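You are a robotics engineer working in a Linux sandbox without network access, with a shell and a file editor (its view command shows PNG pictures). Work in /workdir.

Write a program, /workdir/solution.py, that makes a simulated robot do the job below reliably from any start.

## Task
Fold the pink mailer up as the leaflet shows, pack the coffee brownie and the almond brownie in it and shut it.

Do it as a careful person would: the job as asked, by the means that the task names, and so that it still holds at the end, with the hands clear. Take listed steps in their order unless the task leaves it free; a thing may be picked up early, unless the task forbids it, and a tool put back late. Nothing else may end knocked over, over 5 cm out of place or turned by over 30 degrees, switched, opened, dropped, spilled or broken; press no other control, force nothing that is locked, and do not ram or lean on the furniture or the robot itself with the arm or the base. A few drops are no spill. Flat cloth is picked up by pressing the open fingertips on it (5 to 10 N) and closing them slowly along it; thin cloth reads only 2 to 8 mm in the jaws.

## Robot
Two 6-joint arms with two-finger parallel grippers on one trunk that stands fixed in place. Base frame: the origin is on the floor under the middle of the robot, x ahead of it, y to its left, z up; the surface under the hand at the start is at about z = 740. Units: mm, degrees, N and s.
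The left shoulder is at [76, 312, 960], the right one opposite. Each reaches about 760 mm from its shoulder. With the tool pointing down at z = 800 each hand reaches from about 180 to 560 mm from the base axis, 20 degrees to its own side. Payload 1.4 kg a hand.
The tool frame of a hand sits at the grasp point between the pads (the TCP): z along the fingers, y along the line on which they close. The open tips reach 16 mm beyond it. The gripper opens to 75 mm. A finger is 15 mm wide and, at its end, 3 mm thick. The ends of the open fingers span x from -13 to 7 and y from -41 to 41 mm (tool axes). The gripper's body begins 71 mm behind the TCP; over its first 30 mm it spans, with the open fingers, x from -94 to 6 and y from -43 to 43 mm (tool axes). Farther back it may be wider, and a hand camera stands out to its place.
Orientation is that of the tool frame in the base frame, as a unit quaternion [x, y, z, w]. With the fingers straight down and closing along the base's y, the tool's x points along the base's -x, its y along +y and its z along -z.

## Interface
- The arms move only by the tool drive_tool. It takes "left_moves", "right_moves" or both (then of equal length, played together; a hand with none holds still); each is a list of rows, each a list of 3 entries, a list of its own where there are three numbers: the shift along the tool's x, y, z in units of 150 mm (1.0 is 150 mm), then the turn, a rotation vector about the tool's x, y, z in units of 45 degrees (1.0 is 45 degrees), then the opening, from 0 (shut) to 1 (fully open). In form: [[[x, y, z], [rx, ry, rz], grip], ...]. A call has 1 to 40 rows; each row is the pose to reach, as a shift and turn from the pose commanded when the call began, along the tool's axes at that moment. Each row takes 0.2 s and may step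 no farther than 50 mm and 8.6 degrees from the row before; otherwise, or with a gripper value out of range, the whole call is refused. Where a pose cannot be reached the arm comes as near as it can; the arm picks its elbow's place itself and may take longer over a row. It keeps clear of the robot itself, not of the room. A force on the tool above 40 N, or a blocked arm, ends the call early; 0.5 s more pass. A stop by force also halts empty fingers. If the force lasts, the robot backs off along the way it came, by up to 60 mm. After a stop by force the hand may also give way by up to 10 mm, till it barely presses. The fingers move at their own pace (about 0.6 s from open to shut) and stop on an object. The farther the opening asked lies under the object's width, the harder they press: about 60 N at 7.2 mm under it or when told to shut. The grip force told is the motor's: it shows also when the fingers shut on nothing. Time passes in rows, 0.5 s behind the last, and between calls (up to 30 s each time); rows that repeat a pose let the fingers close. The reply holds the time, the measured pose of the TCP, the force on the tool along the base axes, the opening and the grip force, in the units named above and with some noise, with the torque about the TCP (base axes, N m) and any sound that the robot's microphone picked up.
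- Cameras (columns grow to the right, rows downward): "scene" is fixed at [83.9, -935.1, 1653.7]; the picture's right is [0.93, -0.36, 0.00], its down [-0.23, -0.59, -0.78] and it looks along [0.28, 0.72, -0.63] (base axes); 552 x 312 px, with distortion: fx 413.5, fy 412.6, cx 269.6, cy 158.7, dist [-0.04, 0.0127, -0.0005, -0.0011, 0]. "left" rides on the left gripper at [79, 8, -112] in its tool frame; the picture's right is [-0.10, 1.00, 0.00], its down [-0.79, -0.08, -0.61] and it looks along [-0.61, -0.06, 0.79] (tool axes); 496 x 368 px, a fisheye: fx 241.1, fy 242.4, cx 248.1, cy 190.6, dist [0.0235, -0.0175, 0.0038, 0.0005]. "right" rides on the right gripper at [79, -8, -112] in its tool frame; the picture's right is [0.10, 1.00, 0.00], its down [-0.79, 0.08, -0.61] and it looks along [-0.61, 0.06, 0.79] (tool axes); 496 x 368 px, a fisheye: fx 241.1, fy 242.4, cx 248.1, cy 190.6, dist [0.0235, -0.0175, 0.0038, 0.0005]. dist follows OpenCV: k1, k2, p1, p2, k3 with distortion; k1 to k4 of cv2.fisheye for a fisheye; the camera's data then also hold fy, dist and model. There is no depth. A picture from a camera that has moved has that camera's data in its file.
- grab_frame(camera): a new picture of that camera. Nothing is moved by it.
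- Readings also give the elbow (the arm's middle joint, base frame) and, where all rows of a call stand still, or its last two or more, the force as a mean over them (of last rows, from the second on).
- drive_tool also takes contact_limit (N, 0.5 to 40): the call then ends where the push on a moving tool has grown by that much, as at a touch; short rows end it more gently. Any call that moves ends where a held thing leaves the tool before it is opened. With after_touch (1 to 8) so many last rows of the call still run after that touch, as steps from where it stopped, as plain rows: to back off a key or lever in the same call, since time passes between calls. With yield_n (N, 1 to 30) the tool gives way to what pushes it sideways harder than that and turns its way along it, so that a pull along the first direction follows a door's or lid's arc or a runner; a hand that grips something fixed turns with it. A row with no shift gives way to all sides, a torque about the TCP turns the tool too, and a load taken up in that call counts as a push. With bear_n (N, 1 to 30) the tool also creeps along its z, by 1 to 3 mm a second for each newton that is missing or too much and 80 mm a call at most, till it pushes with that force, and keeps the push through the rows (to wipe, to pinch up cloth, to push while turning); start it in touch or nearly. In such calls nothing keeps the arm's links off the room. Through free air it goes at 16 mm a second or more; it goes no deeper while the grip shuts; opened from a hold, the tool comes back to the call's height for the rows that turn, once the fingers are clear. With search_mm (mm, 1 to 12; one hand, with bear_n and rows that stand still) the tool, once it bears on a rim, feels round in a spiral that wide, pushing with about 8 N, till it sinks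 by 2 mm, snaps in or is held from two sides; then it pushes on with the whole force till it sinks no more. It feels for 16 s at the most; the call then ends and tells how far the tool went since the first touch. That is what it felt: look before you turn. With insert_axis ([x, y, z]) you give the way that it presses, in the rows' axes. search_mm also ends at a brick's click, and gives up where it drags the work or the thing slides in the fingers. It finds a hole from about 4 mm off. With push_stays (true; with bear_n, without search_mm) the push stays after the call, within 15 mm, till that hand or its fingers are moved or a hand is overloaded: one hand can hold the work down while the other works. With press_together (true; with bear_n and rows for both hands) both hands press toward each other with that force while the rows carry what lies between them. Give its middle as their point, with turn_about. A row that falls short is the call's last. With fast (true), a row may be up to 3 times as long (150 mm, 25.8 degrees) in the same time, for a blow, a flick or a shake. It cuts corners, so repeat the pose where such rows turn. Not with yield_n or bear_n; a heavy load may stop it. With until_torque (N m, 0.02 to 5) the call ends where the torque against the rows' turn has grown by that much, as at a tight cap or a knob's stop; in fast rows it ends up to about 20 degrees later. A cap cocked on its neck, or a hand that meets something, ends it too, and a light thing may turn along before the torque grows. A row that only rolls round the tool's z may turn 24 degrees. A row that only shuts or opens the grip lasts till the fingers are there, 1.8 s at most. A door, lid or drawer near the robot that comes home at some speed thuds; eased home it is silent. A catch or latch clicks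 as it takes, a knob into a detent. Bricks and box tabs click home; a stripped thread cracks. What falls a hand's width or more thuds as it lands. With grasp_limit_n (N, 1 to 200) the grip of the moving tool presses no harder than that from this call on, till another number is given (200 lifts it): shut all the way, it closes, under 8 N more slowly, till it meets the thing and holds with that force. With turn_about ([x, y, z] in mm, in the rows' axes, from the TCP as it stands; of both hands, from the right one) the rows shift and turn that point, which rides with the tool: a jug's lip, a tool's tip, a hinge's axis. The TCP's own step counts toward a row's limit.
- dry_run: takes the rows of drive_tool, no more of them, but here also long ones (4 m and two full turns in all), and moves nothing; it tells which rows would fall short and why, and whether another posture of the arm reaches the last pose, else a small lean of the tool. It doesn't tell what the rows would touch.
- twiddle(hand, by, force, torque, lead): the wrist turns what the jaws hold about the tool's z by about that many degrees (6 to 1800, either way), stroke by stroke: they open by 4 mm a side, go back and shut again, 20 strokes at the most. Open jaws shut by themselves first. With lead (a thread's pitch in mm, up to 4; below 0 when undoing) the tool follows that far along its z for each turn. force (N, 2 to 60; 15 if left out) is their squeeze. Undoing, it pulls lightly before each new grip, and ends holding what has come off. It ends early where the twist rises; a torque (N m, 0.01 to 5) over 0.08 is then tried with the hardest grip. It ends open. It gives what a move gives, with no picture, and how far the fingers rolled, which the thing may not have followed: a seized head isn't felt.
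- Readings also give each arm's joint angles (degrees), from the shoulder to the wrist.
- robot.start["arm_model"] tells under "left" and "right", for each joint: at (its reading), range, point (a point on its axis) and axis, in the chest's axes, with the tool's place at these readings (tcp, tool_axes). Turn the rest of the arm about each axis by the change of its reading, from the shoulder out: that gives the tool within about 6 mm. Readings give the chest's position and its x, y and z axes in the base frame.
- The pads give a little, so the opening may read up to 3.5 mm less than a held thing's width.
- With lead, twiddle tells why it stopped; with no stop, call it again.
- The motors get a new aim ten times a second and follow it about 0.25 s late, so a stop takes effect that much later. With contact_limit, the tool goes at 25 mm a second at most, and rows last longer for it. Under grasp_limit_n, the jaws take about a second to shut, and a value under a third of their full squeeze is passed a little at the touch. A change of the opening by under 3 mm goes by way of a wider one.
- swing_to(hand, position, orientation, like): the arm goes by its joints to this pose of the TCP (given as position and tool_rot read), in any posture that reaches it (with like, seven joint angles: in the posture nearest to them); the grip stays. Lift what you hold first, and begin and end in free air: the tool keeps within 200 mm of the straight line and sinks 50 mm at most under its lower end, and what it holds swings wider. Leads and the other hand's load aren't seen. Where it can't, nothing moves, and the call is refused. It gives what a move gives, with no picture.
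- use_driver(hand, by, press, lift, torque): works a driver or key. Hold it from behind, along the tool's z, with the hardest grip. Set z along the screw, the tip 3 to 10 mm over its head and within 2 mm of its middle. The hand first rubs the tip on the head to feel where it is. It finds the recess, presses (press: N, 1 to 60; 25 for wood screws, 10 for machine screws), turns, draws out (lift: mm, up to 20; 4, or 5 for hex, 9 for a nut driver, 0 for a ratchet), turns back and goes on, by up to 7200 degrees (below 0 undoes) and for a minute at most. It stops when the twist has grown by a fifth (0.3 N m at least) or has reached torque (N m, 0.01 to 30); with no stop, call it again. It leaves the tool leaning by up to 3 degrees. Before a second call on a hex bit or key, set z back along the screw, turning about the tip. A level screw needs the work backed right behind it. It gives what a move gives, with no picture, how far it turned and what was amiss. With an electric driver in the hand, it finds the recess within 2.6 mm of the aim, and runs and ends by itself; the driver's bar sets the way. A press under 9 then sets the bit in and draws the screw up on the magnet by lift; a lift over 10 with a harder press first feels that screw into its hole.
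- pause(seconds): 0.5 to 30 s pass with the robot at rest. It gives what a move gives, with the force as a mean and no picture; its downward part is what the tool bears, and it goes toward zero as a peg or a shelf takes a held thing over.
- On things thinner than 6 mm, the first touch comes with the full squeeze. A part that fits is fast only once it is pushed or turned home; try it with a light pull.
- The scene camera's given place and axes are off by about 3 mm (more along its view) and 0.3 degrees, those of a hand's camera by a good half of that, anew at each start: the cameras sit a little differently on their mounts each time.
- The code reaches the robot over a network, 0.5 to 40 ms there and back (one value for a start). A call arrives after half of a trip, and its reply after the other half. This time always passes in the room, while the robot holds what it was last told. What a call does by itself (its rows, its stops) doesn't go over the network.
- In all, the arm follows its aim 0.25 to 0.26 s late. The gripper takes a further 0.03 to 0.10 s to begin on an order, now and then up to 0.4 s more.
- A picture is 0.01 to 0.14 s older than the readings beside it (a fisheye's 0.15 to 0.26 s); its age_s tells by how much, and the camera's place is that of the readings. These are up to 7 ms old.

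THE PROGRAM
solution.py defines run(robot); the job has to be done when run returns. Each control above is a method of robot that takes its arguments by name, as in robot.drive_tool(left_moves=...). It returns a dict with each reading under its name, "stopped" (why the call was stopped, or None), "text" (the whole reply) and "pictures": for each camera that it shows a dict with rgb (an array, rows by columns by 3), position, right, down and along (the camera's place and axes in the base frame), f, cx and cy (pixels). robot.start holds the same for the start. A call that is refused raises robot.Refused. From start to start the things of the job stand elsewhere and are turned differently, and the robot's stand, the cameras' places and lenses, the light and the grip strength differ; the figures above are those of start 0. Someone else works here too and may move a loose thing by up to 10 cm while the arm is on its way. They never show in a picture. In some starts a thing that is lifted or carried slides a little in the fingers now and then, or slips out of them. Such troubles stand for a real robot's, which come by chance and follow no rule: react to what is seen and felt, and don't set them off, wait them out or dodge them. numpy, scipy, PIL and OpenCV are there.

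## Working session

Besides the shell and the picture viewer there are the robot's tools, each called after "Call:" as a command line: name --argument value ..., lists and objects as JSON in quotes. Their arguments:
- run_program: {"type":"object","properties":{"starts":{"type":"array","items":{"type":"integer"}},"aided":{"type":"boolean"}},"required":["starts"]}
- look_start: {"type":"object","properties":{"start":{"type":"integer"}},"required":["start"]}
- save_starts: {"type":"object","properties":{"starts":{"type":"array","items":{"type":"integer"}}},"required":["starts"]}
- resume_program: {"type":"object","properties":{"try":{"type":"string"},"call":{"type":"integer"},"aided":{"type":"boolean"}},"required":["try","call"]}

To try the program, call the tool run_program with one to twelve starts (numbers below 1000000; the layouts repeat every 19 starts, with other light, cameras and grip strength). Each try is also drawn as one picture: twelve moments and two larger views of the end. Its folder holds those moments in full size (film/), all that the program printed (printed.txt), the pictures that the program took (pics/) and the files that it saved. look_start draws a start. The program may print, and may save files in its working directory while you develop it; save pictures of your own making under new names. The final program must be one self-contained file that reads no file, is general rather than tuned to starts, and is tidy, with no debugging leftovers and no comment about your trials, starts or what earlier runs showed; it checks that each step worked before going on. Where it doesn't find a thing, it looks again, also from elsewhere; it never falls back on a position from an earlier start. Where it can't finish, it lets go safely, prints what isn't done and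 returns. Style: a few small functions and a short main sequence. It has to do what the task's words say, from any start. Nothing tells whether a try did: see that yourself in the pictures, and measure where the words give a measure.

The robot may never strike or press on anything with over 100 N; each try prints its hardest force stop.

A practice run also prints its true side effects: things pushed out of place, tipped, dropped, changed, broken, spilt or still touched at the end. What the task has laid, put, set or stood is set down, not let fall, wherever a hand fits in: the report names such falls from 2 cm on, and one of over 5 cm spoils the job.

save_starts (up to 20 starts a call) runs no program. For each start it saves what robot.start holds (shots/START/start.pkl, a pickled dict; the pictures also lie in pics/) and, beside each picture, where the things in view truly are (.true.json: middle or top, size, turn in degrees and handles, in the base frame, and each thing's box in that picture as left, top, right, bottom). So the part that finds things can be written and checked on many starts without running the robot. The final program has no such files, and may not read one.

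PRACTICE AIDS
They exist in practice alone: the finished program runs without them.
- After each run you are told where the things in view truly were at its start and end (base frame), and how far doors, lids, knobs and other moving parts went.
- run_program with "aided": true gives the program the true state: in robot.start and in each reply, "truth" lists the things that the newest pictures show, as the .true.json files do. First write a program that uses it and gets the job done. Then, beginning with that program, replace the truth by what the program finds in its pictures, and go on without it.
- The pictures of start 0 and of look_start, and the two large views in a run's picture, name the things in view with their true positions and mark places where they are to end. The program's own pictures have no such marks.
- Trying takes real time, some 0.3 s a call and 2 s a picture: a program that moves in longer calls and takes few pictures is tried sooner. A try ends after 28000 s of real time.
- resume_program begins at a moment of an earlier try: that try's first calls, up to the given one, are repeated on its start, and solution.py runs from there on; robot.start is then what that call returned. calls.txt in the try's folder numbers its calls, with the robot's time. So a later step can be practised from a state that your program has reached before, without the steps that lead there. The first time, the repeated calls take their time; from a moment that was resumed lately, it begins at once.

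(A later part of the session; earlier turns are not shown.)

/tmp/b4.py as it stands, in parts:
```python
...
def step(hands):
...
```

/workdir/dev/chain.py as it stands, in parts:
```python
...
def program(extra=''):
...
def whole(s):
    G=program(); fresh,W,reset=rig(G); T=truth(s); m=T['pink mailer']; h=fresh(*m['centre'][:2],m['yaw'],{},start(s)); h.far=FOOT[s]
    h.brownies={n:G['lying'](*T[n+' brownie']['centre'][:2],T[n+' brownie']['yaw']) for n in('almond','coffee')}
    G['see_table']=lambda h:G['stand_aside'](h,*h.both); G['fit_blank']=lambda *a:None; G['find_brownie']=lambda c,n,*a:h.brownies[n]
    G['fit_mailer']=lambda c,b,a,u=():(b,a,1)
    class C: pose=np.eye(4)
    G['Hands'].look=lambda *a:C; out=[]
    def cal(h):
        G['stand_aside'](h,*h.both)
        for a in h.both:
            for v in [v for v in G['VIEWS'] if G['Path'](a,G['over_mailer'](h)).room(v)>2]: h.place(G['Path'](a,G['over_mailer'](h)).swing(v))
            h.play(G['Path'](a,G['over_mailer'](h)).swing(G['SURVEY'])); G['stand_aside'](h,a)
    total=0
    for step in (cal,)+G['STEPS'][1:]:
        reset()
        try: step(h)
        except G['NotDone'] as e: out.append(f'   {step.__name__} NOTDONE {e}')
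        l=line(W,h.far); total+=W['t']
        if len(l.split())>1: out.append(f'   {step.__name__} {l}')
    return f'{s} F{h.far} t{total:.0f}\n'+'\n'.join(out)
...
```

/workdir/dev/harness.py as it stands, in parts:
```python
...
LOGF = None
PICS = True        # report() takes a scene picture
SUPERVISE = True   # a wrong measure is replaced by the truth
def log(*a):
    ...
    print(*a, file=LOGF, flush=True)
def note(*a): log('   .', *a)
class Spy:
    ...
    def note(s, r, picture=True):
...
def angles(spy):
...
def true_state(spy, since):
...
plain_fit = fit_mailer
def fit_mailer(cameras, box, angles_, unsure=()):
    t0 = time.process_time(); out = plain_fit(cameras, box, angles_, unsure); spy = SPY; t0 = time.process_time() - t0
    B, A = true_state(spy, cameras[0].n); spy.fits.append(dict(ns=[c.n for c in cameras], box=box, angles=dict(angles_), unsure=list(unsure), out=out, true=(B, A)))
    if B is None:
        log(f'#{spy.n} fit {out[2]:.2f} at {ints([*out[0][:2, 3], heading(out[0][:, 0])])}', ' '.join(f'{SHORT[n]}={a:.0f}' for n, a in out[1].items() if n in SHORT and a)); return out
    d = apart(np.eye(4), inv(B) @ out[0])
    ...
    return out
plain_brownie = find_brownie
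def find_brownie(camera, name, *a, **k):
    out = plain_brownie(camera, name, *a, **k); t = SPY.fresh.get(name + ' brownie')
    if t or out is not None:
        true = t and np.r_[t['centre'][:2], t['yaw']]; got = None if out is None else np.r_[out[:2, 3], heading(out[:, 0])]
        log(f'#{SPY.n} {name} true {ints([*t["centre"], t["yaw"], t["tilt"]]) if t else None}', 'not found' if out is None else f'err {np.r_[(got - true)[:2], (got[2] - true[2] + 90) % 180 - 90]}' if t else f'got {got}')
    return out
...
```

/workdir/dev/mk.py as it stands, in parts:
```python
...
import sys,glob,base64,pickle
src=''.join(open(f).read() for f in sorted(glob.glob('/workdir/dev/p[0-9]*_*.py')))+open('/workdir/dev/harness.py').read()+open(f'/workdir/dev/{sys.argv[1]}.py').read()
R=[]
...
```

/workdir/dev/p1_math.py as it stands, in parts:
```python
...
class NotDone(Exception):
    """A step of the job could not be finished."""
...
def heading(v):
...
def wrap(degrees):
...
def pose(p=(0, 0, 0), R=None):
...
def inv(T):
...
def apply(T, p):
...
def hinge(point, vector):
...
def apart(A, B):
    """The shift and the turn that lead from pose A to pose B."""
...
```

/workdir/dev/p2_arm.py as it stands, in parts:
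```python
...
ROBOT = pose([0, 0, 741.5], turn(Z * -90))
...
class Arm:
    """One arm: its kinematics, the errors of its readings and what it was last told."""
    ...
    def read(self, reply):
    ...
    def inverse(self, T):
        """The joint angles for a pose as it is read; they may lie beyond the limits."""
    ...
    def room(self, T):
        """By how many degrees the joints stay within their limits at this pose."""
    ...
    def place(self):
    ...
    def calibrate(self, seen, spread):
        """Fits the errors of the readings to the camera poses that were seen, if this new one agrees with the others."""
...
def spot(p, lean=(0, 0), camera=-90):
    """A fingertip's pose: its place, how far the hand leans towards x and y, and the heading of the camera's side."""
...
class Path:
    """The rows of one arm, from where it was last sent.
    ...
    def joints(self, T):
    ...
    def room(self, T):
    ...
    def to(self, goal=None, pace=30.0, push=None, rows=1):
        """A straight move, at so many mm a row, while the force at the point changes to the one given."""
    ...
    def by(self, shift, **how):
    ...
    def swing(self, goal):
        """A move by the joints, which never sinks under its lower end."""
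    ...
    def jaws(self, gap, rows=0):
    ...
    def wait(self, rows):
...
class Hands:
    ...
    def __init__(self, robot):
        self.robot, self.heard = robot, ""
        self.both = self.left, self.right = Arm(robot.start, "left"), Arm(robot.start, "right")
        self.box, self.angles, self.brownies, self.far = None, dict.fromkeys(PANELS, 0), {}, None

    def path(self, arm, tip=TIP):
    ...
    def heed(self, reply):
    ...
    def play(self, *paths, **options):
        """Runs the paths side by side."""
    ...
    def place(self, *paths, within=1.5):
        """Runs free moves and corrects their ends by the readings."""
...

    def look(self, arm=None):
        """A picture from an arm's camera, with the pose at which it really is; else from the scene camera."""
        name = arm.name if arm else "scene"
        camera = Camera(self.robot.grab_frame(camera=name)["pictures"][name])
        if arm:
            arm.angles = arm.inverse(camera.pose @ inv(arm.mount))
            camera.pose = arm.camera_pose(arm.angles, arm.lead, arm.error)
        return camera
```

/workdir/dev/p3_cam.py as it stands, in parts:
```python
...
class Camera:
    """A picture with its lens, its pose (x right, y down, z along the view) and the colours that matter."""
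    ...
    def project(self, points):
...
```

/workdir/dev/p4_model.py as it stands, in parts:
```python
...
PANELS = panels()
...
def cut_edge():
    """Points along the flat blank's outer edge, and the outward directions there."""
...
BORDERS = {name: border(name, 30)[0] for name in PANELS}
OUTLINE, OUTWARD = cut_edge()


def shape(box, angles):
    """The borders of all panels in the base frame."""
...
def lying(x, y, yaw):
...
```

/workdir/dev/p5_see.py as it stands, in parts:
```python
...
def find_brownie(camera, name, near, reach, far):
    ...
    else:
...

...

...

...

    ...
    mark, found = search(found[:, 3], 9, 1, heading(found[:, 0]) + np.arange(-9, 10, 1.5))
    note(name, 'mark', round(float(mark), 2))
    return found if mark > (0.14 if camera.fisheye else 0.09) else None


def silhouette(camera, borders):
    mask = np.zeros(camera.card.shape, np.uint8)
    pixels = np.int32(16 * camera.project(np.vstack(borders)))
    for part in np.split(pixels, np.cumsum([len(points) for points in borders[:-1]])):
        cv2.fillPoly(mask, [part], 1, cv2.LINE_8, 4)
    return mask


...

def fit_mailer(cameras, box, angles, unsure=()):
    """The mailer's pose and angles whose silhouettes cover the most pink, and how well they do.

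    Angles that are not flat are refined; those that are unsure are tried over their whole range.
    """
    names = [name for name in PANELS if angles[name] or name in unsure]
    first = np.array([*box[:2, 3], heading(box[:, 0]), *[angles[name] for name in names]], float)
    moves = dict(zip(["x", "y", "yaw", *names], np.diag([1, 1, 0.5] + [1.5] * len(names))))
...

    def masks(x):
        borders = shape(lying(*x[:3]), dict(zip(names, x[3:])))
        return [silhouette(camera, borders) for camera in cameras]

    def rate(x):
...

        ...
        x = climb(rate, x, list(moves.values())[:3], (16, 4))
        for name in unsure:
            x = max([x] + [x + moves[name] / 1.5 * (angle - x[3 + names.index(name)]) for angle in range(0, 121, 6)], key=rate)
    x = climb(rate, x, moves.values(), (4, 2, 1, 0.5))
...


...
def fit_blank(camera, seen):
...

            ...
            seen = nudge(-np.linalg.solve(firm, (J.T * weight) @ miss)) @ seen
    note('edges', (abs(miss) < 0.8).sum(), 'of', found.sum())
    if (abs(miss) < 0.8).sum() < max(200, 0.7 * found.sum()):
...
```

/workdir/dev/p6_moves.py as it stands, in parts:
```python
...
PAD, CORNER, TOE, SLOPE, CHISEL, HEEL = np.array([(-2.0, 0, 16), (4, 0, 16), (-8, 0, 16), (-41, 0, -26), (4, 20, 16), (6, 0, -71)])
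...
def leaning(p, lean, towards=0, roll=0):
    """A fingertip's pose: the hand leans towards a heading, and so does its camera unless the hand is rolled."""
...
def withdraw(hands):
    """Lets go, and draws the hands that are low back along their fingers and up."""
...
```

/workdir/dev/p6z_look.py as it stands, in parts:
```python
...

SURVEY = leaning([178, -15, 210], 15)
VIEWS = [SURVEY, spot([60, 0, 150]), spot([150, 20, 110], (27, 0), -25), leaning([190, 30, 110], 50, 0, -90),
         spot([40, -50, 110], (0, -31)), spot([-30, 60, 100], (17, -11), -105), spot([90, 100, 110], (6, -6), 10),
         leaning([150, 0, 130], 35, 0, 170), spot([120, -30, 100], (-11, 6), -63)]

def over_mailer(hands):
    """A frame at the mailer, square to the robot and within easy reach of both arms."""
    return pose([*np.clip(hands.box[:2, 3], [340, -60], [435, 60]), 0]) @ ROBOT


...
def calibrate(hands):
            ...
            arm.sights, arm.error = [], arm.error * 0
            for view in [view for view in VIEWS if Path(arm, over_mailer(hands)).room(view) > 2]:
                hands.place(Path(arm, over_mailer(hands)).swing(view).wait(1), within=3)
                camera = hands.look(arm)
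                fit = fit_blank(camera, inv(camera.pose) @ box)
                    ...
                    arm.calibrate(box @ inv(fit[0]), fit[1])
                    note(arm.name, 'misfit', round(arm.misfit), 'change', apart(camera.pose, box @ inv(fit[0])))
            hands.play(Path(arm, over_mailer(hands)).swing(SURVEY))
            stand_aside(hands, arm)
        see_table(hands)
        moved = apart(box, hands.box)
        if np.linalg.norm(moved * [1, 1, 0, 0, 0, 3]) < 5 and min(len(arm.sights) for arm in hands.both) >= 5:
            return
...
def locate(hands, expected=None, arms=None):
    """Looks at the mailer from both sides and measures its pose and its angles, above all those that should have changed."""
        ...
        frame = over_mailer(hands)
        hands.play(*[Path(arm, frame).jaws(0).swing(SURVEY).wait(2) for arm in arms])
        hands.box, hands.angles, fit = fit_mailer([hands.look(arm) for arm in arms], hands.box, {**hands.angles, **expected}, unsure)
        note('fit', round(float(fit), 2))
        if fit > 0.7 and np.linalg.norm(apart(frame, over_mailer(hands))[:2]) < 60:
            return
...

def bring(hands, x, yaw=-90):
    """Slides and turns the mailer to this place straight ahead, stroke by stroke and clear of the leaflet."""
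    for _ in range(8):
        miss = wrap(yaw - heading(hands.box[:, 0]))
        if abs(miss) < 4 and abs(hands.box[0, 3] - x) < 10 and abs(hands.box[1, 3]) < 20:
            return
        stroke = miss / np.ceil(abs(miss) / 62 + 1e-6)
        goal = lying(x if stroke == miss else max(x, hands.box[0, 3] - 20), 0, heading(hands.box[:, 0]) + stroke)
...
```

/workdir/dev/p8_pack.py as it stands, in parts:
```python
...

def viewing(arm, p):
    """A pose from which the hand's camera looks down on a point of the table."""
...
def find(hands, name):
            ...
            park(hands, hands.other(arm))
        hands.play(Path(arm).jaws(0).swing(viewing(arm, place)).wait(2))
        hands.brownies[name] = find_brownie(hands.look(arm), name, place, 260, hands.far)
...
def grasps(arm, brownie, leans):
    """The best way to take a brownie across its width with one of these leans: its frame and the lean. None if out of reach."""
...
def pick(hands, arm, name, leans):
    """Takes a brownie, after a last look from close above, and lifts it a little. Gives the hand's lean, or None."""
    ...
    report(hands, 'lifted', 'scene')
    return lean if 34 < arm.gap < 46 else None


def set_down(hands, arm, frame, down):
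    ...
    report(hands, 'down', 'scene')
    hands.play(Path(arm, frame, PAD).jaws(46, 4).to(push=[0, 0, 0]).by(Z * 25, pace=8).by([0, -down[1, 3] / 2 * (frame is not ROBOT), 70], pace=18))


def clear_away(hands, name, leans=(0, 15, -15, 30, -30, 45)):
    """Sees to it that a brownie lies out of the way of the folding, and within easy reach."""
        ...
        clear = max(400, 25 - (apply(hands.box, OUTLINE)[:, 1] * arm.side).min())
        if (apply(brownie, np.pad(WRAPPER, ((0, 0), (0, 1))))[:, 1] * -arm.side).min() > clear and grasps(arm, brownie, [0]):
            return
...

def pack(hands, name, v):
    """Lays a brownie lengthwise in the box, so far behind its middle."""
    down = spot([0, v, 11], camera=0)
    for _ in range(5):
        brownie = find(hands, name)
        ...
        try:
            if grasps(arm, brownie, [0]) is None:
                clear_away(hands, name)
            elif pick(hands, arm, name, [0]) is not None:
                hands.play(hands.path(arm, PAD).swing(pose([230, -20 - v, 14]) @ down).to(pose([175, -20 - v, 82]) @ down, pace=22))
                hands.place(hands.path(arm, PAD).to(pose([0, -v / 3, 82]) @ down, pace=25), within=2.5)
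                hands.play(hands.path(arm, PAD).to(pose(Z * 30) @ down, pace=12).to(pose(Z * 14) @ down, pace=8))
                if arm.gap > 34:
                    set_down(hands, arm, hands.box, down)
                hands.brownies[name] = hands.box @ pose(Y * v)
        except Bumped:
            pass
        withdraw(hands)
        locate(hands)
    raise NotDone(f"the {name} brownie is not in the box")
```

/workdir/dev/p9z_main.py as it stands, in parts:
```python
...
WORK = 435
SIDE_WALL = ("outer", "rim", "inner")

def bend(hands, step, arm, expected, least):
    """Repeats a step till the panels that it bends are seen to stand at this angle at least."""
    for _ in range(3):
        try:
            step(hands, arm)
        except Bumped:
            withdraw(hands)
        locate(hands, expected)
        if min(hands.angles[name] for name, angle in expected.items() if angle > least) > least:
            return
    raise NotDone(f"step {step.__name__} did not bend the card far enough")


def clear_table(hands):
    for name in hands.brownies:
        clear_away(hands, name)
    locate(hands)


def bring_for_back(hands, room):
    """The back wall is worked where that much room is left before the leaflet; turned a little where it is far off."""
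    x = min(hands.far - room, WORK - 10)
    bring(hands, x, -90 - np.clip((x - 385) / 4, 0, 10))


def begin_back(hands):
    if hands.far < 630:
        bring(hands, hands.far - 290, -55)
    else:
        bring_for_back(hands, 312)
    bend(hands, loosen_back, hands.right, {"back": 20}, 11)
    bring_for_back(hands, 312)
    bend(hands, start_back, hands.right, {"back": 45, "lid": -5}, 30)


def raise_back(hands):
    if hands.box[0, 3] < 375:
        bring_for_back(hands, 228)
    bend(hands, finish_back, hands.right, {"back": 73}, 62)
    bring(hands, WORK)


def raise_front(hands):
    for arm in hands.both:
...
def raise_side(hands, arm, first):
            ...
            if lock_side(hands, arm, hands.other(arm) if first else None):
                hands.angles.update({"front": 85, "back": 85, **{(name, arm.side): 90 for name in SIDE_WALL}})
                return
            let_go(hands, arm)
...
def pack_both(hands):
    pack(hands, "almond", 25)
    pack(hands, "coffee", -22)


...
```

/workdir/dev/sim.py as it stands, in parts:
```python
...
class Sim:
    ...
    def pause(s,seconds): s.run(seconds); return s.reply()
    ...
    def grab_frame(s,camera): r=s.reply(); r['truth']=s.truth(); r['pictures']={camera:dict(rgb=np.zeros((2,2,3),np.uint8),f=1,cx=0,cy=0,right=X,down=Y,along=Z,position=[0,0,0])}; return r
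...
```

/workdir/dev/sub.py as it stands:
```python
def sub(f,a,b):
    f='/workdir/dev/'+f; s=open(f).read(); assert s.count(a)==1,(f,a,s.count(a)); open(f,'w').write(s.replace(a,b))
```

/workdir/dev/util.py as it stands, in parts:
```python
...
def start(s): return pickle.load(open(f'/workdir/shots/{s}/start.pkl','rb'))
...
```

```bash
cd /workdir/dev; python3 - <<'EOF'
from sub import sub
sub('p2_arm.py','''        self.box, self.angles, self.brownies, self.far = None, dict.fromkeys(PANELS, 0), {}, None
''','''        self.box, self.angles, self.locked = None, dict.fromkeys(PANELS, 0), set()
        self.brownies, self.far, self.station = {}, None, None
''')
sub('p2_arm.py','''    def look(self, arm=None):
''','''    def settle(self):
        """Waits till both hands stand still, as pictures are older than the readings."""
        for _ in range(5):
            before = [arm.reading for arm in self.both]
            self.heed(self.robot.pause(seconds=0.5))
            if max(np.linalg.norm(apart(T, arm.reading) * [1, 1, 1, 4, 4, 4]) for T, arm in zip(before, self.both)) < 2:
                break

    def look(self, arm=None):
''')
sub('p2_arm.py','''        camera = Camera(self.robot.grab_frame(camera=name)["pictures"][name])
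        if arm:
            arm.angles = arm.inverse(camera.pose @ inv(arm.mount))
''','''        if arm:
            self.settle()
        camera = Camera(self.robot.grab_frame(camera=name)["pictures"][name])
        if arm:
            arm.angles = arm.inverse(camera.pose @ inv(arm.mount))
''')
sub('p5_see.py','''def fit_mailer(cameras, box, angles, unsure=()):''','''def fit_mailer(cameras, box, angles, unsure=(), locked=()):''')
sub('p5_see.py','''    Angles that are not flat are refined; those that are unsure are tried over their whole range.
    """
    names = [name for name in PANELS if angles[name] or name in unsure]
''','''    Angles that are neither flat nor locked are refined; those that are unsure are tried over their whole range.
    """
    names = [name for name in PANELS if (angles[name] or name in unsure) and name not in locked]
''')
sub('p5_see.py','''        borders = shape(lying(*x[:3]), dict(zip(names, x[3:])))
        return [silhouette(camera, borders) for camera in cameras]
''','''        borders = shape(lying(*x[:3]), {**angles, **dict(zip(names, x[3:]))})
        return [silhouette(camera, borders, apply(lying(*x[:3]), CONTENTS * ("front" in locked))) for camera in cameras]
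''')
sub('p5_see.py','''        for name in unsure:
''','''        for name in [name for name in names if name in unsure]:
''')
sub('p5_see.py','''def silhouette(camera, borders):
''','''def silhouette(camera, borders, contents):
''')
sub('p5_see.py','''        cv2.fillPoly(mask, [part], 1, cv2.LINE_8, 4)
    return mask
''','''        cv2.fillPoly(mask, [part], 1, cv2.LINE_8, 4)
    return cv2.fillConvexPoly(mask, cv2.convexHull(np.int32(camera.project(contents))), 0)
''')
sub('p4_model.py','''OUTLINE, OUTWARD = cut_edge()
''','''OUTLINE, OUTWARD = cut_edge()
CONTENTS = np.array([(u, v, z) for u in (-66, 66) for v in (-46, 52) for z in (5, 22)])
''')
sub('p6z_look.py','SURVEY = leaning([178, -15, 210], 15)\nVIEWS = [SURVEY, ','SURVEY = leaning([205, -15, 205], -12)\nVIEWS = [SURVEY, ')
sub('p6z_look.py','''def over_mailer(hands):
    """A frame at the mailer, square to the robot and within easy reach of both arms."""
    return pose([*np.clip(hands.box[:2, 3], [340, -60], [435, 60]), 0]) @ ROBOT
''','''def over_mailer(hands, low=(340, -50), high=(435, 50)):
    """A frame at the mailer, square to the robot and within easy reach."""
    return pose([*np.clip(hands.box[:2, 3], low, high), 0]) @ ROBOT
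''')
sub('p6z_look.py','''            for view in [view for view in VIEWS if Path(arm, over_mailer(hands)).room(view) > 2]:
                hands.place(Path(arm, over_mailer(hands)).swing(view).wait(1), within=3)
''','''            frame = over_mailer(hands, (340, -30 - 40 * arm.side), (400, 30 - 40 * arm.side))
            for view in [view for view in VIEWS if Path(arm, frame).room(view) > 2]:
                hands.play(Path(arm, frame).swing(view).wait(1))
''')
sub('p6z_look.py','''            hands.play(Path(arm, over_mailer(hands)).swing(SURVEY))
''','''            hands.play(Path(arm, frame).swing(SURVEY))
''')
sub('p6z_look.py','for arm in hands.both) >= 5:','for arm in hands.both) >= 3:')
sub('p6z_look.py','''        hands.play(*[Path(arm, frame).jaws(0).swing(SURVEY).wait(2) for arm in arms])
        hands.box, hands.angles, fit = fit_mailer([hands.look(arm) for arm in arms], hands.box, {**hands.angles, **expected}, unsure)
        note('fit', round(float(fit), 2))
''','''        hands.play(*[Path(arm, frame).jaws(0).swing(SURVEY).wait(1) for arm in arms])
        cameras = [hands.look(arm) for arm in arms]
        hands.box, hands.angles, fit = fit_mailer(cameras, hands.box, {**hands.angles, **expected}, unsure, hands.locked)
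''')
sub('p6z_look.py','''def bring(hands, x, yaw=-90):
    """Slides and turns the mailer to this place straight ahead, stroke by stroke and clear of the leaflet."""
    for _ in range(8):
        miss = wrap(yaw - heading(hands.box[:, 0]))
        if abs(miss) < 4 and abs(hands.box[0, 3] - x) < 10 and abs(hands.box[1, 3]) < 20:
            return
''','''def bring(hands):
    """Slides and turns the mailer to its station straight ahead, stroke by stroke and clear of the leaflet."""
    x, yaw = hands.station
    for slack in [1.4] + [1] * 8:
        miss = wrap(yaw - heading(hands.box[:, 0]))
        if (np.abs([hands.box[0, 3] - x, hands.box[1, 3], miss]) < slack * np.array([10, 20, 4])).all():
            return
''')
sub('p8_pack.py','.swing(viewing(arm, place)).wait(2))','.swing(viewing(arm, place)).wait(1))')
sub('p8_pack.py','''    hands.play(Path(arm, frame, PAD).jaws(46, 4).to(push=[0, 0, 0]).by(Z * 25, pace=8).by([0, -down[1, 3] / 2 * (frame is not ROBOT), 70], pace=18))
''','''    hands.play(Path(arm, frame, PAD).jaws(46, 4).to(push=[0, 0, 0]).to(down @ pose(-Z * 25), pace=8).to(down @ pose(-Z * 95), pace=18))
''')
sub('p8_pack.py','''def pack(hands, name, v):
    """Lays a brownie lengthwise in the box, so far behind its middle."""
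    down = spot([0, v, 11], camera=0)
''','''def pack(hands, name, v, tilt):
    """Lays a brownie lengthwise in the box, so far behind its middle; the hand tilts away from the wall."""
    down = spot([0, v, 14], (0, tilt), 0)
''')
sub('p8_pack.py','''                hands.play(hands.path(arm, PAD).swing(pose([230, -20 - v, 14]) @ down).to(pose([175, -20 - v, 82]) @ down, pace=22))
                hands.place(hands.path(arm, PAD).to(pose([0, -v / 3, 82]) @ down, pace=25), within=2.5)
                hands.play(hands.path(arm, PAD).to(pose(Z * 30) @ down, pace=12).to(pose(Z * 14) @ down, pace=8))
''','''                hands.play(hands.path(arm, PAD).swing(pose([230, -20 - v, 14]) @ down).to(pose([175, -20 - v, 80]) @ down, pace=22))
                hands.place(hands.path(arm, PAD).to(down @ pose(-Z * 82), pace=25), within=2.5)
                hands.play(hands.path(arm, PAD).to(down @ pose(-Z * 30), pace=12).to(down @ pose(-Z * 14), pace=8))
''')
s=open('p9z_main.py').read()
i,j=s.index('def bend('),s.index('def raise_front')
s=s[:i]+'''def bend(hands, step, arm, expected, least):
    """Repeats a step till the panels that it bends are seen to stand at this angle at least."""
    for _ in range(5):
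        bring(hands)
        try:
            step(hands, arm)
        except Bumped:
            withdraw(hands)
        locate(hands, expected)
        if min(hands.angles[name] for name, angle in expected.items() if angle > least) > least:
            return
    raise NotDone(f"step {step.__name__} did not bend the card far enough")


def clear_table(hands):
    for name in hands.brownies:
        clear_away(hands, name)
    locate(hands)


def back_station(hands, room):
    """The back wall is worked where that much room is left before the leaflet; turned a little where it is far off."""
    x = min(hands.far - room, WORK - 10)
    return x, -90 - np.clip((x - 385) / 4, 0, 10)


def begin_back(hands):
    hands.station = back_station(hands, 312) if hands.far > 630 else (hands.far - 290, -55)
    bring(hands)
    if min(len(arm.sights) for arm in hands.both) < 7:
        calibrate(hands)
        locate(hands)
    bend(hands, loosen_back, hands.right, {"back": 20}, 11)
    hands.station = back_station(hands, 312)
    bend(hands, start_back, hands.right, {"back": 45, "lid": -5}, 30)


def raise_back(hands):
    if hands.box[0, 3] < 375:
        hands.station = back_station(hands, 228)
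    bend(hands, finish_back, hands.right, {"back": 73}, 56)
    hands.station = WORK, -90


'''+s[j:]
open('p9z_main.py','w').write(s)
sub('p9z_main.py','''                hands.angles.update({"front": 85, "back": 85, **{(name, arm.side): 90 for name in SIDE_WALL}})
''','''                home = [(name, arm.side) for name in (*SIDE_WALL, "front ear", "back ear")]
                hands.angles.update(dict.fromkeys(home, 90), front=88, back=88)
                hands.locked.update(home, ["front"])
''')
sub('p9z_main.py','''    pack(hands, "almond", 25)
    pack(hands, "coffee", -22)
''','''    pack(hands, "almond", 27, -13)
    pack(hands, "coffee", -20, 10)
''')
sub('harness.py','''def fit_mailer(cameras, box, angles_, unsure=()):
    t0 = time.process_time(); out = plain_fit(cameras, box, angles_, unsure); spy = SPY; t0 = time.process_time() - t0
    B, A = true_state(spy, cameras[0].n); spy.fits.append(dict(ns=[c.n for c in cameras], box=box, angles=dict(angles_), unsure=list(unsure), out=out, true=(B, A)))
''','''def fit_mailer(cameras, box, angles_, unsure=(), locked=()):
    t0 = time.process_time(); out = plain_fit(cameras, box, angles_, unsure, locked); spy = SPY; t0 = time.process_time() - t0
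    B, A = true_state(spy, cameras[0].n)
    if B is not None and not cameras[0].fisheye: spy.hands.seen_off = out[0] @ inv(B)
    off = getattr(spy.hands, 'off', np.eye(4))
    spy.fits.append(dict(ns=[c.n for c in cameras], box=box, angles=dict(angles_), unsure=list(unsure), locked=set(locked), out=out, true=(B, A), off=off))
    if B is not None and cameras[0].fisheye: B = off @ B
''')
sub('harness.py','''plain_brownie = find_brownie
''','''plain_blank = fit_blank
def fit_blank(*a):
    SPY.hands.off = getattr(SPY.hands, 'seen_off', np.eye(4)); return plain_blank(*a)
plain_brownie = find_brownie
''')
sub('harness.py',"true = t and np.r_[t['centre'][:2], t['yaw']];","true = t and np.r_[apply(getattr(SPY.hands, 'off', np.eye(4)), t['centre'])[:2], t['yaw']];")
sub('harness.py',"    out = plain_brownie(camera, name, *a, **k); t =","    out = plain_brownie(camera, name, *a, **k); t =")
sub('harness.py',"def note(*a): log('   .', *a)","NOTES = []\ndef note(*a): NOTES.append(' '.join(map(str, a)))\ndef notes(): s = '; '.join(NOTES); NOTES.clear(); return s")
sub('harness.py',"""else f'got {got}')""","""else f'got {got}', notes())""")
sub('harness.py',"    if B is None:\n        log(","    if NOTES: log('   .', notes())\n    if B is None:\n        log(")
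sub('p6z_look.py',"note(arm.name, 'misfit', round(arm.misfit), 'change', apart(camera.pose, box @ inv(fit[0])))","note(arm.name[0], round(arm.misfit))")
sub('p5_see.py',"note('edges', (abs(miss) < 0.8).sum(), 'of', found.sum())","note(f'{(abs(miss) < 0.8).sum()}/{found.sum()}')")
sub('p5_see.py',"note(name, 'mark', round(float(mark), 2))","note('mark', round(float(mark), 2))")
sub('chain.py',"G['fit_mailer']=lambda c,b,a,u=():(b,a,1)","G['fit_mailer']=lambda c,b,a,u=(),l=():(b,a,1)")
sub('chain.py',"""            for v in [v for v in G['VIEWS'] if G['Path'](a,G['over_mailer'](h)).room(v)>2]: h.place(G['Path'](a,G['over_mailer'](h)).swing(v))
            h.play(G['Path'](a,G['over_mailer'](h)).swing(G['SURVEY']))""","""            fr=G['over_mailer'](h,(340,-30-40*a.side),(400,30-40*a.side)); V=[v for v in G['VIEWS'] if G['Path'](a,fr).room(v)>2]; a.sights=[0]*9
            if len(V)<9: out.append(f'   views {a.name} {len(V)}')
            for v in V: h.place(G['Path'](a,fr).swing(v))
            h.play(G['Path'](a,fr).swing(G['SURVEY']))""")
EOF
cd ..; python3 dev/chain.py 17 14 9 12 6 1
```

```text
17 F700 t648
   pack_both t70 limit=-7@pack:13.6/8
14 F768 t656
   clear_table t33 limit=0@locate:6.19/22
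   pack_both t75 limit=-7@pack:13.6/8
9 F592 t660
   begin_back t81 trunk=-4@slide:6.4/9
   turn_ears t78 far+-1 
   pack_both t75 limit=-7@pack:13.6/8
12 F613 t675
   pack_both t70 limit=-7@pack:13.6/8
6 F822 t648
   pack_both t70 limit=-7@pack:13.6/8
1 F770 t669
   pack_both t74 limit=-7@pack:13.6/8
```

```bash
cd /workdir; cat > /tmp/a.py <<'EOF'
import sys; sys.path.insert(0,'/workdir/dev')
from chain import *
G=program(); globals().update({k:v for k,v in G.items() if not k.startswith('__')})
a=Arm(start(17),'right')
for x,y in ((425,0),(435,0),(445,15)):
  for v,t in ((27,-13),(-20,10)):
    for cam,ln in ((0,0),(0,6),(180,0)):
        P=Path(a,lying(x,y,-90),PAD); d=spot([0,v,14],(ln,t),cam)
        print(x,y,v,cam,ln,[(round(P.room(T)),P.joints(T)[[2,3,5]].round()) for T in (d,d@pose(-Z*76))])
EOF
python3 /tmp/a.py
```

```text
425 0 27 0 0 [(40, array([ 68.,  45., -46.])), (30, array([ 67.,  55., -45.]))]
425 0 27 0 6 [(48, array([ 76.,  37., -48.])), (39, array([ 77.,  46., -48.]))]
425 0 27 180 0 [(-11, array([ 90.,  33., 126.])), (-12, array([ 90.,  44., 127.]))]
425 0 -20 0 0 [(10, array([ 42.,  75., -48.])), (-12, array([ 14.,  97., -49.]))]
425 0 -20 0 6 [(19, array([ 54.,  66., -49.])), (3, array([ 39.,  82., -51.]))]
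425 0 -20 180 0 [(-9, array([ 72.,  61., 124.])), (-8, array([ 60.,  76., 123.]))]
435 0 27 0 0 [(38, array([ 64.,  47., -47.])), (29, array([ 63.,  56., -46.]))]
435 0 27 0 6 [(46, array([ 73.,  39., -49.])), (37, array([ 74.,  48., -49.]))]
435 0 27 180 0 [(-10, array([ 88.,  34., 125.])), (-11, array([ 87.,  45., 126.]))]
435 0 -20 0 0 [(6, array([ 34.,  79., -49.])), (-12, array([ 14.,  97., -50.]))]
435 0 -20 0 6 [(17, array([ 49.,  68., -50.])), (-2, array([ 30.,  87., -52.]))]
435 0 -20 180 0 [(-8, array([ 69.,  63., 123.])), (-7, array([ 55.,  78., 122.]))]
445 15 27 0 0 [(32, array([ 54.,  52., -47.])), (24, array([ 53.,  61., -45.]))]
445 15 27 0 6 [(42, array([ 64.,  43., -49.])), (34, array([ 66.,  51., -48.]))]
445 15 27 180 0 [(-11, array([ 81.,  37., 126.])), (-12, array([ 81.,  48., 127.]))]
445 15 -20 0 0 [(-8, array([ 14.,  89., -48.])), (-12, array([ 14.,  97., -49.]))]
445 15 -20 0 6 [(9, array([ 32.,  76., -49.])), (-9, array([ 14.,  94., -51.]))]
445 15 -20 180 0 [(-9, array([ 60.,  67., 124.])), (-8, array([ 44.,  84., 123.]))]
```

```bash
cd /workdir/dev; python3 - <<'EOF'
from sub import sub
sub('p8_pack.py','down = spot([0, v, 14], (0, tilt), 0)','down = hinge([0, v, 14], X * -tilt) @ leaning([0, v, 14], LEAN)')
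sub('p8_pack.py','''            if grasps(arm, brownie, [0]) is None:''','''            if grasps(arm, brownie, [LEAN]) is None:''')
sub('p8_pack.py','''pick(hands, arm, name, [0]) is not None''','''pick(hands, arm, name, [LEAN]) is not None''')
sub('p8_pack.py','''and grasps(arm, brownie, [0]):''','''and grasps(arm, brownie, [LEAN]):''')
sub('p8_pack.py','''def viewing(arm, p):''','''LEAN = 12


def viewing(arm, p):''')
sub('p8_pack.py','''

LEAN = 12
''','''

LEAN = 12
''')
EOF
cd ..; cat > /tmp/a.py <<'EOF'
import sys; sys.path.insert(0,'/workdir/dev')
from chain import *
G=program(); globals().update({k:v for k,v in G.items() if not k.startswith('__')})
print((hinge([0, 27, 14], X * 13) @ leaning([0, 27, 14], 12))[:3,2]*100)
EOF
python3 /tmp/a.py; python3 dev/chain.py 17 14 9 12 6 1 16 2; sed -i 's/^PICS = True /PICS = False/' dev/harness.py; python3 dev/mk.py all
```

```text
[-20.8  22.  -95.3]
17 F700 t647
   pack_both t70 limit=-7@withdraw:4.7/10
14 F768 t656
   clear_table t33 limit=0@locate:6.19/22
   pack_both t74 limit=-7@withdraw:4.7/10
9 F592 t675
   begin_back t81 trunk=-4@slide:6.4/9
   turn_ears t78 far+-1 
   pack_both t74 limit=-7@withdraw:4.7/10
12 F613 t674
   pack_both t70 limit=-7@withdraw:4.7/10
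6 F822 t647
   pack_both t70 limit=-7@withdraw:4.7/10
1 F770 t668
   pack_both t74 limit=-7@withdraw:4.7/10
16 F817 t654
   clear_table t52 limit=0@locate:6.19/21
   pack_both t71 limit=-7@withdraw:4.7/10
2 F704 t651
   clear_table t35 limit=0@locate:6.19/21
   pack_both t72 limit=-7@withdraw:4.7/10
```

```bash
cd /workdir/dev; python3 - <<'EOF'
from sub import sub
sub('p8_pack.py','''                if arm.gap > 34:
                    set_down(hands, arm, hands.box, down)
                hands.brownies[name] = hands.box @ pose(Y * v)
        except Bumped:
            pass
        withdraw(hands)
''','''                set_down(hands, arm, hands.box, down)
                hands.brownies[name] = hands.box @ pose(Y * v)
        except Bumped:
            withdraw(hands)
''')
sub('p8_pack.py','''    return lean if 34 < arm.gap < 46 else None
''','''    if 34 < arm.gap < 46:
        return lean
    withdraw(hands)
    return None
''')
sub('p8_pack.py','''            else:
                withdraw(hands)
        except''','''        except''')
EOF
cd ..; python3 dev/chain.py 17 2; python3 dev/mk.py all
```

```text
17 F700 t642

2 F704 t646
   clear_table t35 limit=0@locate:6.19/21
```

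Call:
run_program --starts '[0,1,2,4,6,9,12,13,14,16]' --aided true

```text
start 0: the program ran to its end; ended at 1133 s after 546 calls; force stops 1, the hardest at 40 N; side effects: none; picture: runs/048_start0/film.png
truly, at the start (base frame, mm): pink mailer middle [400.0, 2.0, 741.0], turned -54.0 degrees; coffee brownie middle [579.0, 377.0, 750.0], turned 87.0 degrees; pink mailer inside top [404.0, 4.0, 743.0], turned -54.0 degrees; almond brownie middle [368.0, -315.0, 750.0], turned -88.0 degrees; pink mailer front wall middle [325.0, -53.0, 741.0], turned to 0.0 degrees (shut 90.0, open 0.0); pink mailer right front ear middle [398.0, -151.0, 741.0], turned to -0.0 degrees (shut 90.0, open 0.0); pink mailer right outer wall middle [476.0, -104.0, 741.0], turned to 0.0 degrees (shut 90.0, open 0.0); pink mailer left front ear middle [254.0, 47.0, 741.0], turned to -0.0 degrees (shut 90.0, open 0.0); pink mailer right wall top middle [497.0, -132.0, 741.0], turned to 0.0 degrees (shut 90.0, open 0.0); pink mailer right inner wall middle [517.0, -160.0, 741.0], turned to 0.0 degrees (shut 90.0, open 0.0); pink mailer left outer wall middle [324.0, 107.0, 741.0], turned to 0.0 degrees (shut 90.0, open 0.0); pink mailer back wall middle [476.0, 56.0, 741.0], turned to -0.0 degrees (shut 90.0, open 0.0); pink mailer right back ear middle [546.0, -44.0, 741.0], turned to 0.0 degrees (shut 90.0, open 0.0); pink mailer left wall top middle [304.0, 135.0, 741.0], turned to 0.0 degrees (shut 90.0, open 0.0); pink mailer left inner wall middle [284.0, 163.0, 741.0], turned to 0.0 degrees (shut 90.0, open 0.0); pink mailer left back ear middle [403.0, 155.0, 741.0], turned to 0.0 degrees (shut 90.0, open 0.0)
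truly, at the end (base frame, mm): pink mailer middle [460.0, -192.0, 741.0], turned -85.0 degrees; coffee brownie middle [388.0, 438.0, 750.0], turned -180.0 degrees; pink mailer inside top [464.0, -192.0, 743.0], turned -85.0 degrees; almond brownie middle [380.0, -451.0, 750.0], turned 1.0 degrees; pink mailer tuck flap middle [548.0, -184.0, 950.0], turned to 0.9 degrees (shut 90.0, open 0.0); pink mailer right lid wing middle [547.0, -295.0, 864.0], turned to 0.8 degrees (shut 90.0, open 0.0); pink mailer right wall top middle [469.0, -287.0, 805.0], turned to 80.8 degrees (shut 90.0, open 0.0); pink mailer lid middle [536.0, -185.0, 864.0], turned to -1.9 degrees (shut 90.0, open 0.0); pink mailer right outer wall middle [469.0, -290.0, 773.0], turned to 89.6 degrees (shut 90.0, open 0.0); pink mailer front wall middle [396.0, -198.0, 773.0], turned to 85.2 degrees (shut 90.0, open 0.0); pink mailer back wall middle [525.0, -186.0, 773.0], turned to 83.8 degrees (shut 90.0, open 0.0); pink mailer left inner wall middle [443.0, -13.0, 777.0], turned to 49.9 degrees (shut 90.0, open 0.0); pink mailer left lid wing middle [526.0, -75.0, 864.0], turned to 0.0 degrees (shut 90.0, open 0.0); pink mailer left front ear middle [413.0, -94.0, 774.0], turned to 74.7 degrees (shut 90.0, open 0.0); pink mailer left back ear middle [488.0, -87.0, 774.0], turned to 75.8 degrees (shut 90.0, open 0.0); pink mailer left wall top middle [444.0, -28.0, 747.0], turned to 12.6 degrees (shut 90.0, open 0.0)
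truly, parts that move: pink mailer front wall turns from 90 (shut) to 0 (open) degrees: 0 at the start, 0 to 139.5 on the way, 85.2 at the end; pink mailer right front ear turns from 90 (shut) to 0 (open) degrees: -0 at the start, -9.3 to 172 on the way, 89.5 at the end; pink mailer right outer wall turns from 90 (shut) to 0 (open) degrees: 0 at the start, -0.2 to 90.4 on the way, 89.6 at the end; pink mailer left front ear turns from 90 (shut) to 0 (open) degrees: -0 at the start, -9.3 to 172 on the way, 74.7 at the end; pink mailer right wall top turns from 90 (shut) to 0 (open) degrees: 0 at the start, -2.1 to 81.8 on the way, 80.8 at the end; pink mailer right inner wall turns from 90 (shut) to 0 (open) degrees: 0 at the start, 0 to 124 on the way, 98.5 at the end; pink mailer left outer wall turns from 90 (shut) to 0 (open) degrees: 0 at the start, -0.2 to 4.4 on the way, 4.4 at the end; pink mailer back wall turns from 90 (shut) to 0 (open) degrees: -0 at the start, -0.1 to 135.1 on the way, 83.8 at the end
NotDone('the left side wall did not click home')

start 1: the program ran to its end; ended at 1034 s after 513 calls; force stops 0; side effects: coffee brownie was let fall 3 cm into its place; picture: runs/048_start1/film.png
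truly, at the start (base frame, mm): pink mailer middle [492.0, 25.0, 741.0], turned 150.0 degrees; coffee brownie middle [476.0, 356.0, 750.0], turned -124.0 degrees; pink mailer inside top [490.0, 22.0, 743.0], turned 150.0 degrees; almond brownie middle [454.0, -319.0, 750.0], turned -42.0 degrees; pink mailer right lid wing middle [304.0, -80.0, 741.0], turned to 0.0 degrees (shut 90.0, open 0.0); pink mailer right back ear middle [340.0, 7.0, 741.0], turned to 0.0 degrees (shut 90.0, open 0.0); pink mailer lid middle [400.0, -134.0, 741.0], turned to -0.0 degrees (shut 90.0, open 0.0); pink mailer tuck flap middle [356.0, -211.0, 741.0], turned to -0.0 degrees (shut 90.0, open 0.0); pink mailer back wall middle [445.0, -55.0, 741.0], turned to -0.0 degrees (shut 90.0, open 0.0); pink mailer right wall top middle [349.0, 108.0, 741.0], turned to 0.0 degrees (shut 90.0, open 0.0); pink mailer right outer wall middle [379.0, 90.0, 741.0], turned to 0.0 degrees (shut 90.0, open 0.0); pink mailer right inner wall middle [319.0, 125.0, 741.0], turned to 0.0 degrees (shut 90.0, open 0.0); pink mailer left lid wing middle [495.0, -190.0, 741.0], turned to 0.0 degrees (shut 90.0, open 0.0); pink mailer right front ear middle [432.0, 166.0, 741.0], turned to -0.0 degrees (shut 90.0, open 0.0); pink mailer left back ear middle [552.0, -115.0, 741.0], turned to 0.0 degrees (shut 90.0, open 0.0); pink mailer front wall middle [538.0, 106.0, 741.0], turned to 0.0 degrees (shut 90.0, open 0.0)
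truly, at the end (base frame, mm): pink mailer right wall top middle [431.0, -96.0, 805.0], turned to 84.5 degrees (shut 90.0, open 0.0); pink mailer left wall top middle [457.0, 93.0, 805.0], turned to 89.7 degrees (shut 90.0, open 0.0); pink mailer right outer wall middle [431.0, -99.0, 773.0], turned to 89.6 degrees (shut 90.0, open 0.0); pink mailer right lid wing middle [436.0, -88.0, 779.0], turned to 89.0 degrees (shut 90.0, open 0.0); pink mailer left outer wall middle [458.0, 96.0, 773.0], turned to 89.6 degrees (shut 90.0, open 0.0); pink mailer left lid wing middle [460.0, 85.0, 779.0], turned to 88.7 degrees (shut 90.0, open 0.0); pink mailer lid middle [448.0, -2.0, 802.0], turned to 94.1 degrees (shut 90.0, open 0.0); pink mailer front wall middle [382.0, 7.0, 773.0], turned to 86.9 degrees (shut 90.0, open 0.0); pink mailer back wall middle [506.0, -10.0, 773.0], turned to 88.1 degrees (shut 90.0, open 0.0)
truly, parts that move: pink mailer right lid wing turns from 90 (shut) to 0 (open) degrees: 0 at the start, 0 to 92.1 on the way, 89 at the end; pink mailer right back ear turns from 90 (shut) to 0 (open) degrees: 0 at the start, -0.4 to 153.7 on the way, 89.5 at the end; pink mailer lid turns from 90 (shut) to 0 (open) degrees: -0 at the start, -20.8 to 94.1 on the way, 94.1 at the end; pink mailer tuck flap turns from 90 (shut) to 0 (open) degrees: -0 at the start, -1.5 to 132.1 on the way, 85.1 at the end; pink mailer back wall turns from 90 (shut) to 0 (open) degrees: -0 at the start, -0 to 128.6 on the way, 88.1 at the end; pink mailer right wall top turns from 90 (shut) to 0 (open) degrees: 0 at the start, -1.4 to 84.9 on the way, 84.5 at the end; pink mailer right outer wall turns from 90 (shut) to 0 (open) degrees: 0 at the start, -0.1 to 90.4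 on the way, 89.6 at the end; pink mailer right inner wall turns from 90 (shut) to 0 (open) degrees: 0 at the start, 0 to 116.6 on the way, 94.9 at the end

start 2: the program ran to its end; ended at 577 s after 328 calls; force stops 1, the hardest at 40 N; side effects: none; picture: runs/048_start2/film.png
truly, at the start (base frame, mm): pink mailer middle [471.0, 151.0, 741.0], turned -177.0 degrees; coffee brownie middle [480.0, 472.0, 750.0], turned -114.0 degrees; pink mailer inside top [471.0, 147.0, 743.0], turned -177.0 degrees; almond brownie middle [557.0, -247.0, 750.0], turned -86.0 degrees; pink mailer tuck flap middle [485.0, -121.0, 741.0], turned to -0.0 degrees (shut 90.0, open 0.0); pink mailer right front ear middle [343.0, 236.0, 741.0], turned to -0.0 degrees (shut 90.0, open 0.0); pink mailer right lid wing middle [370.0, -40.0, 741.0], turned to 0.0 degrees (shut 90.0, open 0.0); pink mailer front wall middle [466.0, 244.0, 741.0], turned to 0.0 degrees (shut 90.0, open 0.0)
truly, at the end (base frame, mm): pink mailer middle [390.0, -2.0, 742.0], turned -96.0 degrees; coffee brownie middle [480.0, 472.0, 750.0], turned -114.0 degrees; pink mailer inside top [394.0, -2.0, 743.0], turned -96.0 degrees; almond brownie middle [390.0, -442.0, 750.0], turned 0.0 degrees; pink mailer right lid wing middle [522.0, -128.0, 832.0], turned to 1.2 degrees (shut 90.0, open 0.0); pink mailer right inner wall middle [367.0, -200.0, 742.0], turned to -0.0 degrees (shut 90.0, open 0.0); pink mailer left inner wall middle [412.0, 196.0, 742.0], turned to -0.0 degrees (shut 90.0, open 0.0); pink mailer right back ear middle [458.0, -133.0, 763.0], turned to -1.2 degrees (shut 90.0, open 0.0); pink mailer right wall top middle [371.0, -166.0, 742.0],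 turned to 0.9 degrees (shut 90.0, open 0.0); pink mailer left wall top middle [408.0, 162.0, 742.0], turned to 0.4 degrees (shut 90.0, open 0.0); pink mailer right outer wall middle [375.0, -131.0, 741.0], turned to -0.0 degrees (shut 90.0, open 0.0); pink mailer left outer wall middle [404.0, 127.0, 742.0], turned to 0.0 degrees (shut 90.0, open 0.0); pink mailer left lid wing middle [547.0, 92.0, 832.0], turned to 0.1 degrees (shut 90.0, open 0.0); pink mailer left front ear middle [312.0, 130.0, 742.0], turned to 0.3 degrees (shut 90.0, open 0.0); pink mailer left back ear middle [485.0, 111.0, 764.0], turned to 0.1 degrees (shut 90.0, open 0.0); pink mailer right front ear middle [285.0, -113.0, 742.0], turned to 0.2 degrees (shut 90.0, open 0.0)
truly, parts that move: pink mailer tuck flap turns from 90 (shut) to 0 (open) degrees: -0 at the start, -1.2 to -0 on the way, -0.3 at the end; pink mailer right front ear turns from 90 (shut) to 0 (open) degrees: -0 at the start, -0 to 0.2 on the way, 0.2 at the end; pink mailer right lid wing turns from 90 (shut) to 0 (open) degrees: 0 at the start, 0 to 1.4 on the way, 1.2 at the end; pink mailer front wall turns from 90 (shut) to 0 (open) degrees: 0 at the start, 0 to 0.1 on the way, 0.1 at the end; pink mailer right inner wall turns from 90 (shut) to 0 (open) degrees: 0 at the start, 0 to 0.1 on the way, -0 at the end; pink mailer right wall top turns from 90 (shut) to 0 (open) degrees: 0 at the start, 0 to 1.1 on the way, 0.9 at the end; pink mailer right outer wall turns from 90 (shut) to 0 (open) degrees: 0 at the start, -0.1 to 0.4 on the way, -0 at the end; pink mailer left front ear turns from 90 (shut) to 0 (open) degrees: -0 at the start, -0 to 0.3 on the way, 0.3 at the end
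NotDone('the mailer could not be slid into place')

start 4: the program ran to its end; ended at 990 s after 488 calls; force stops 0; side effects: coffee brownie was let fall 2 cm into its place; picture: runs/048_start4/film.png
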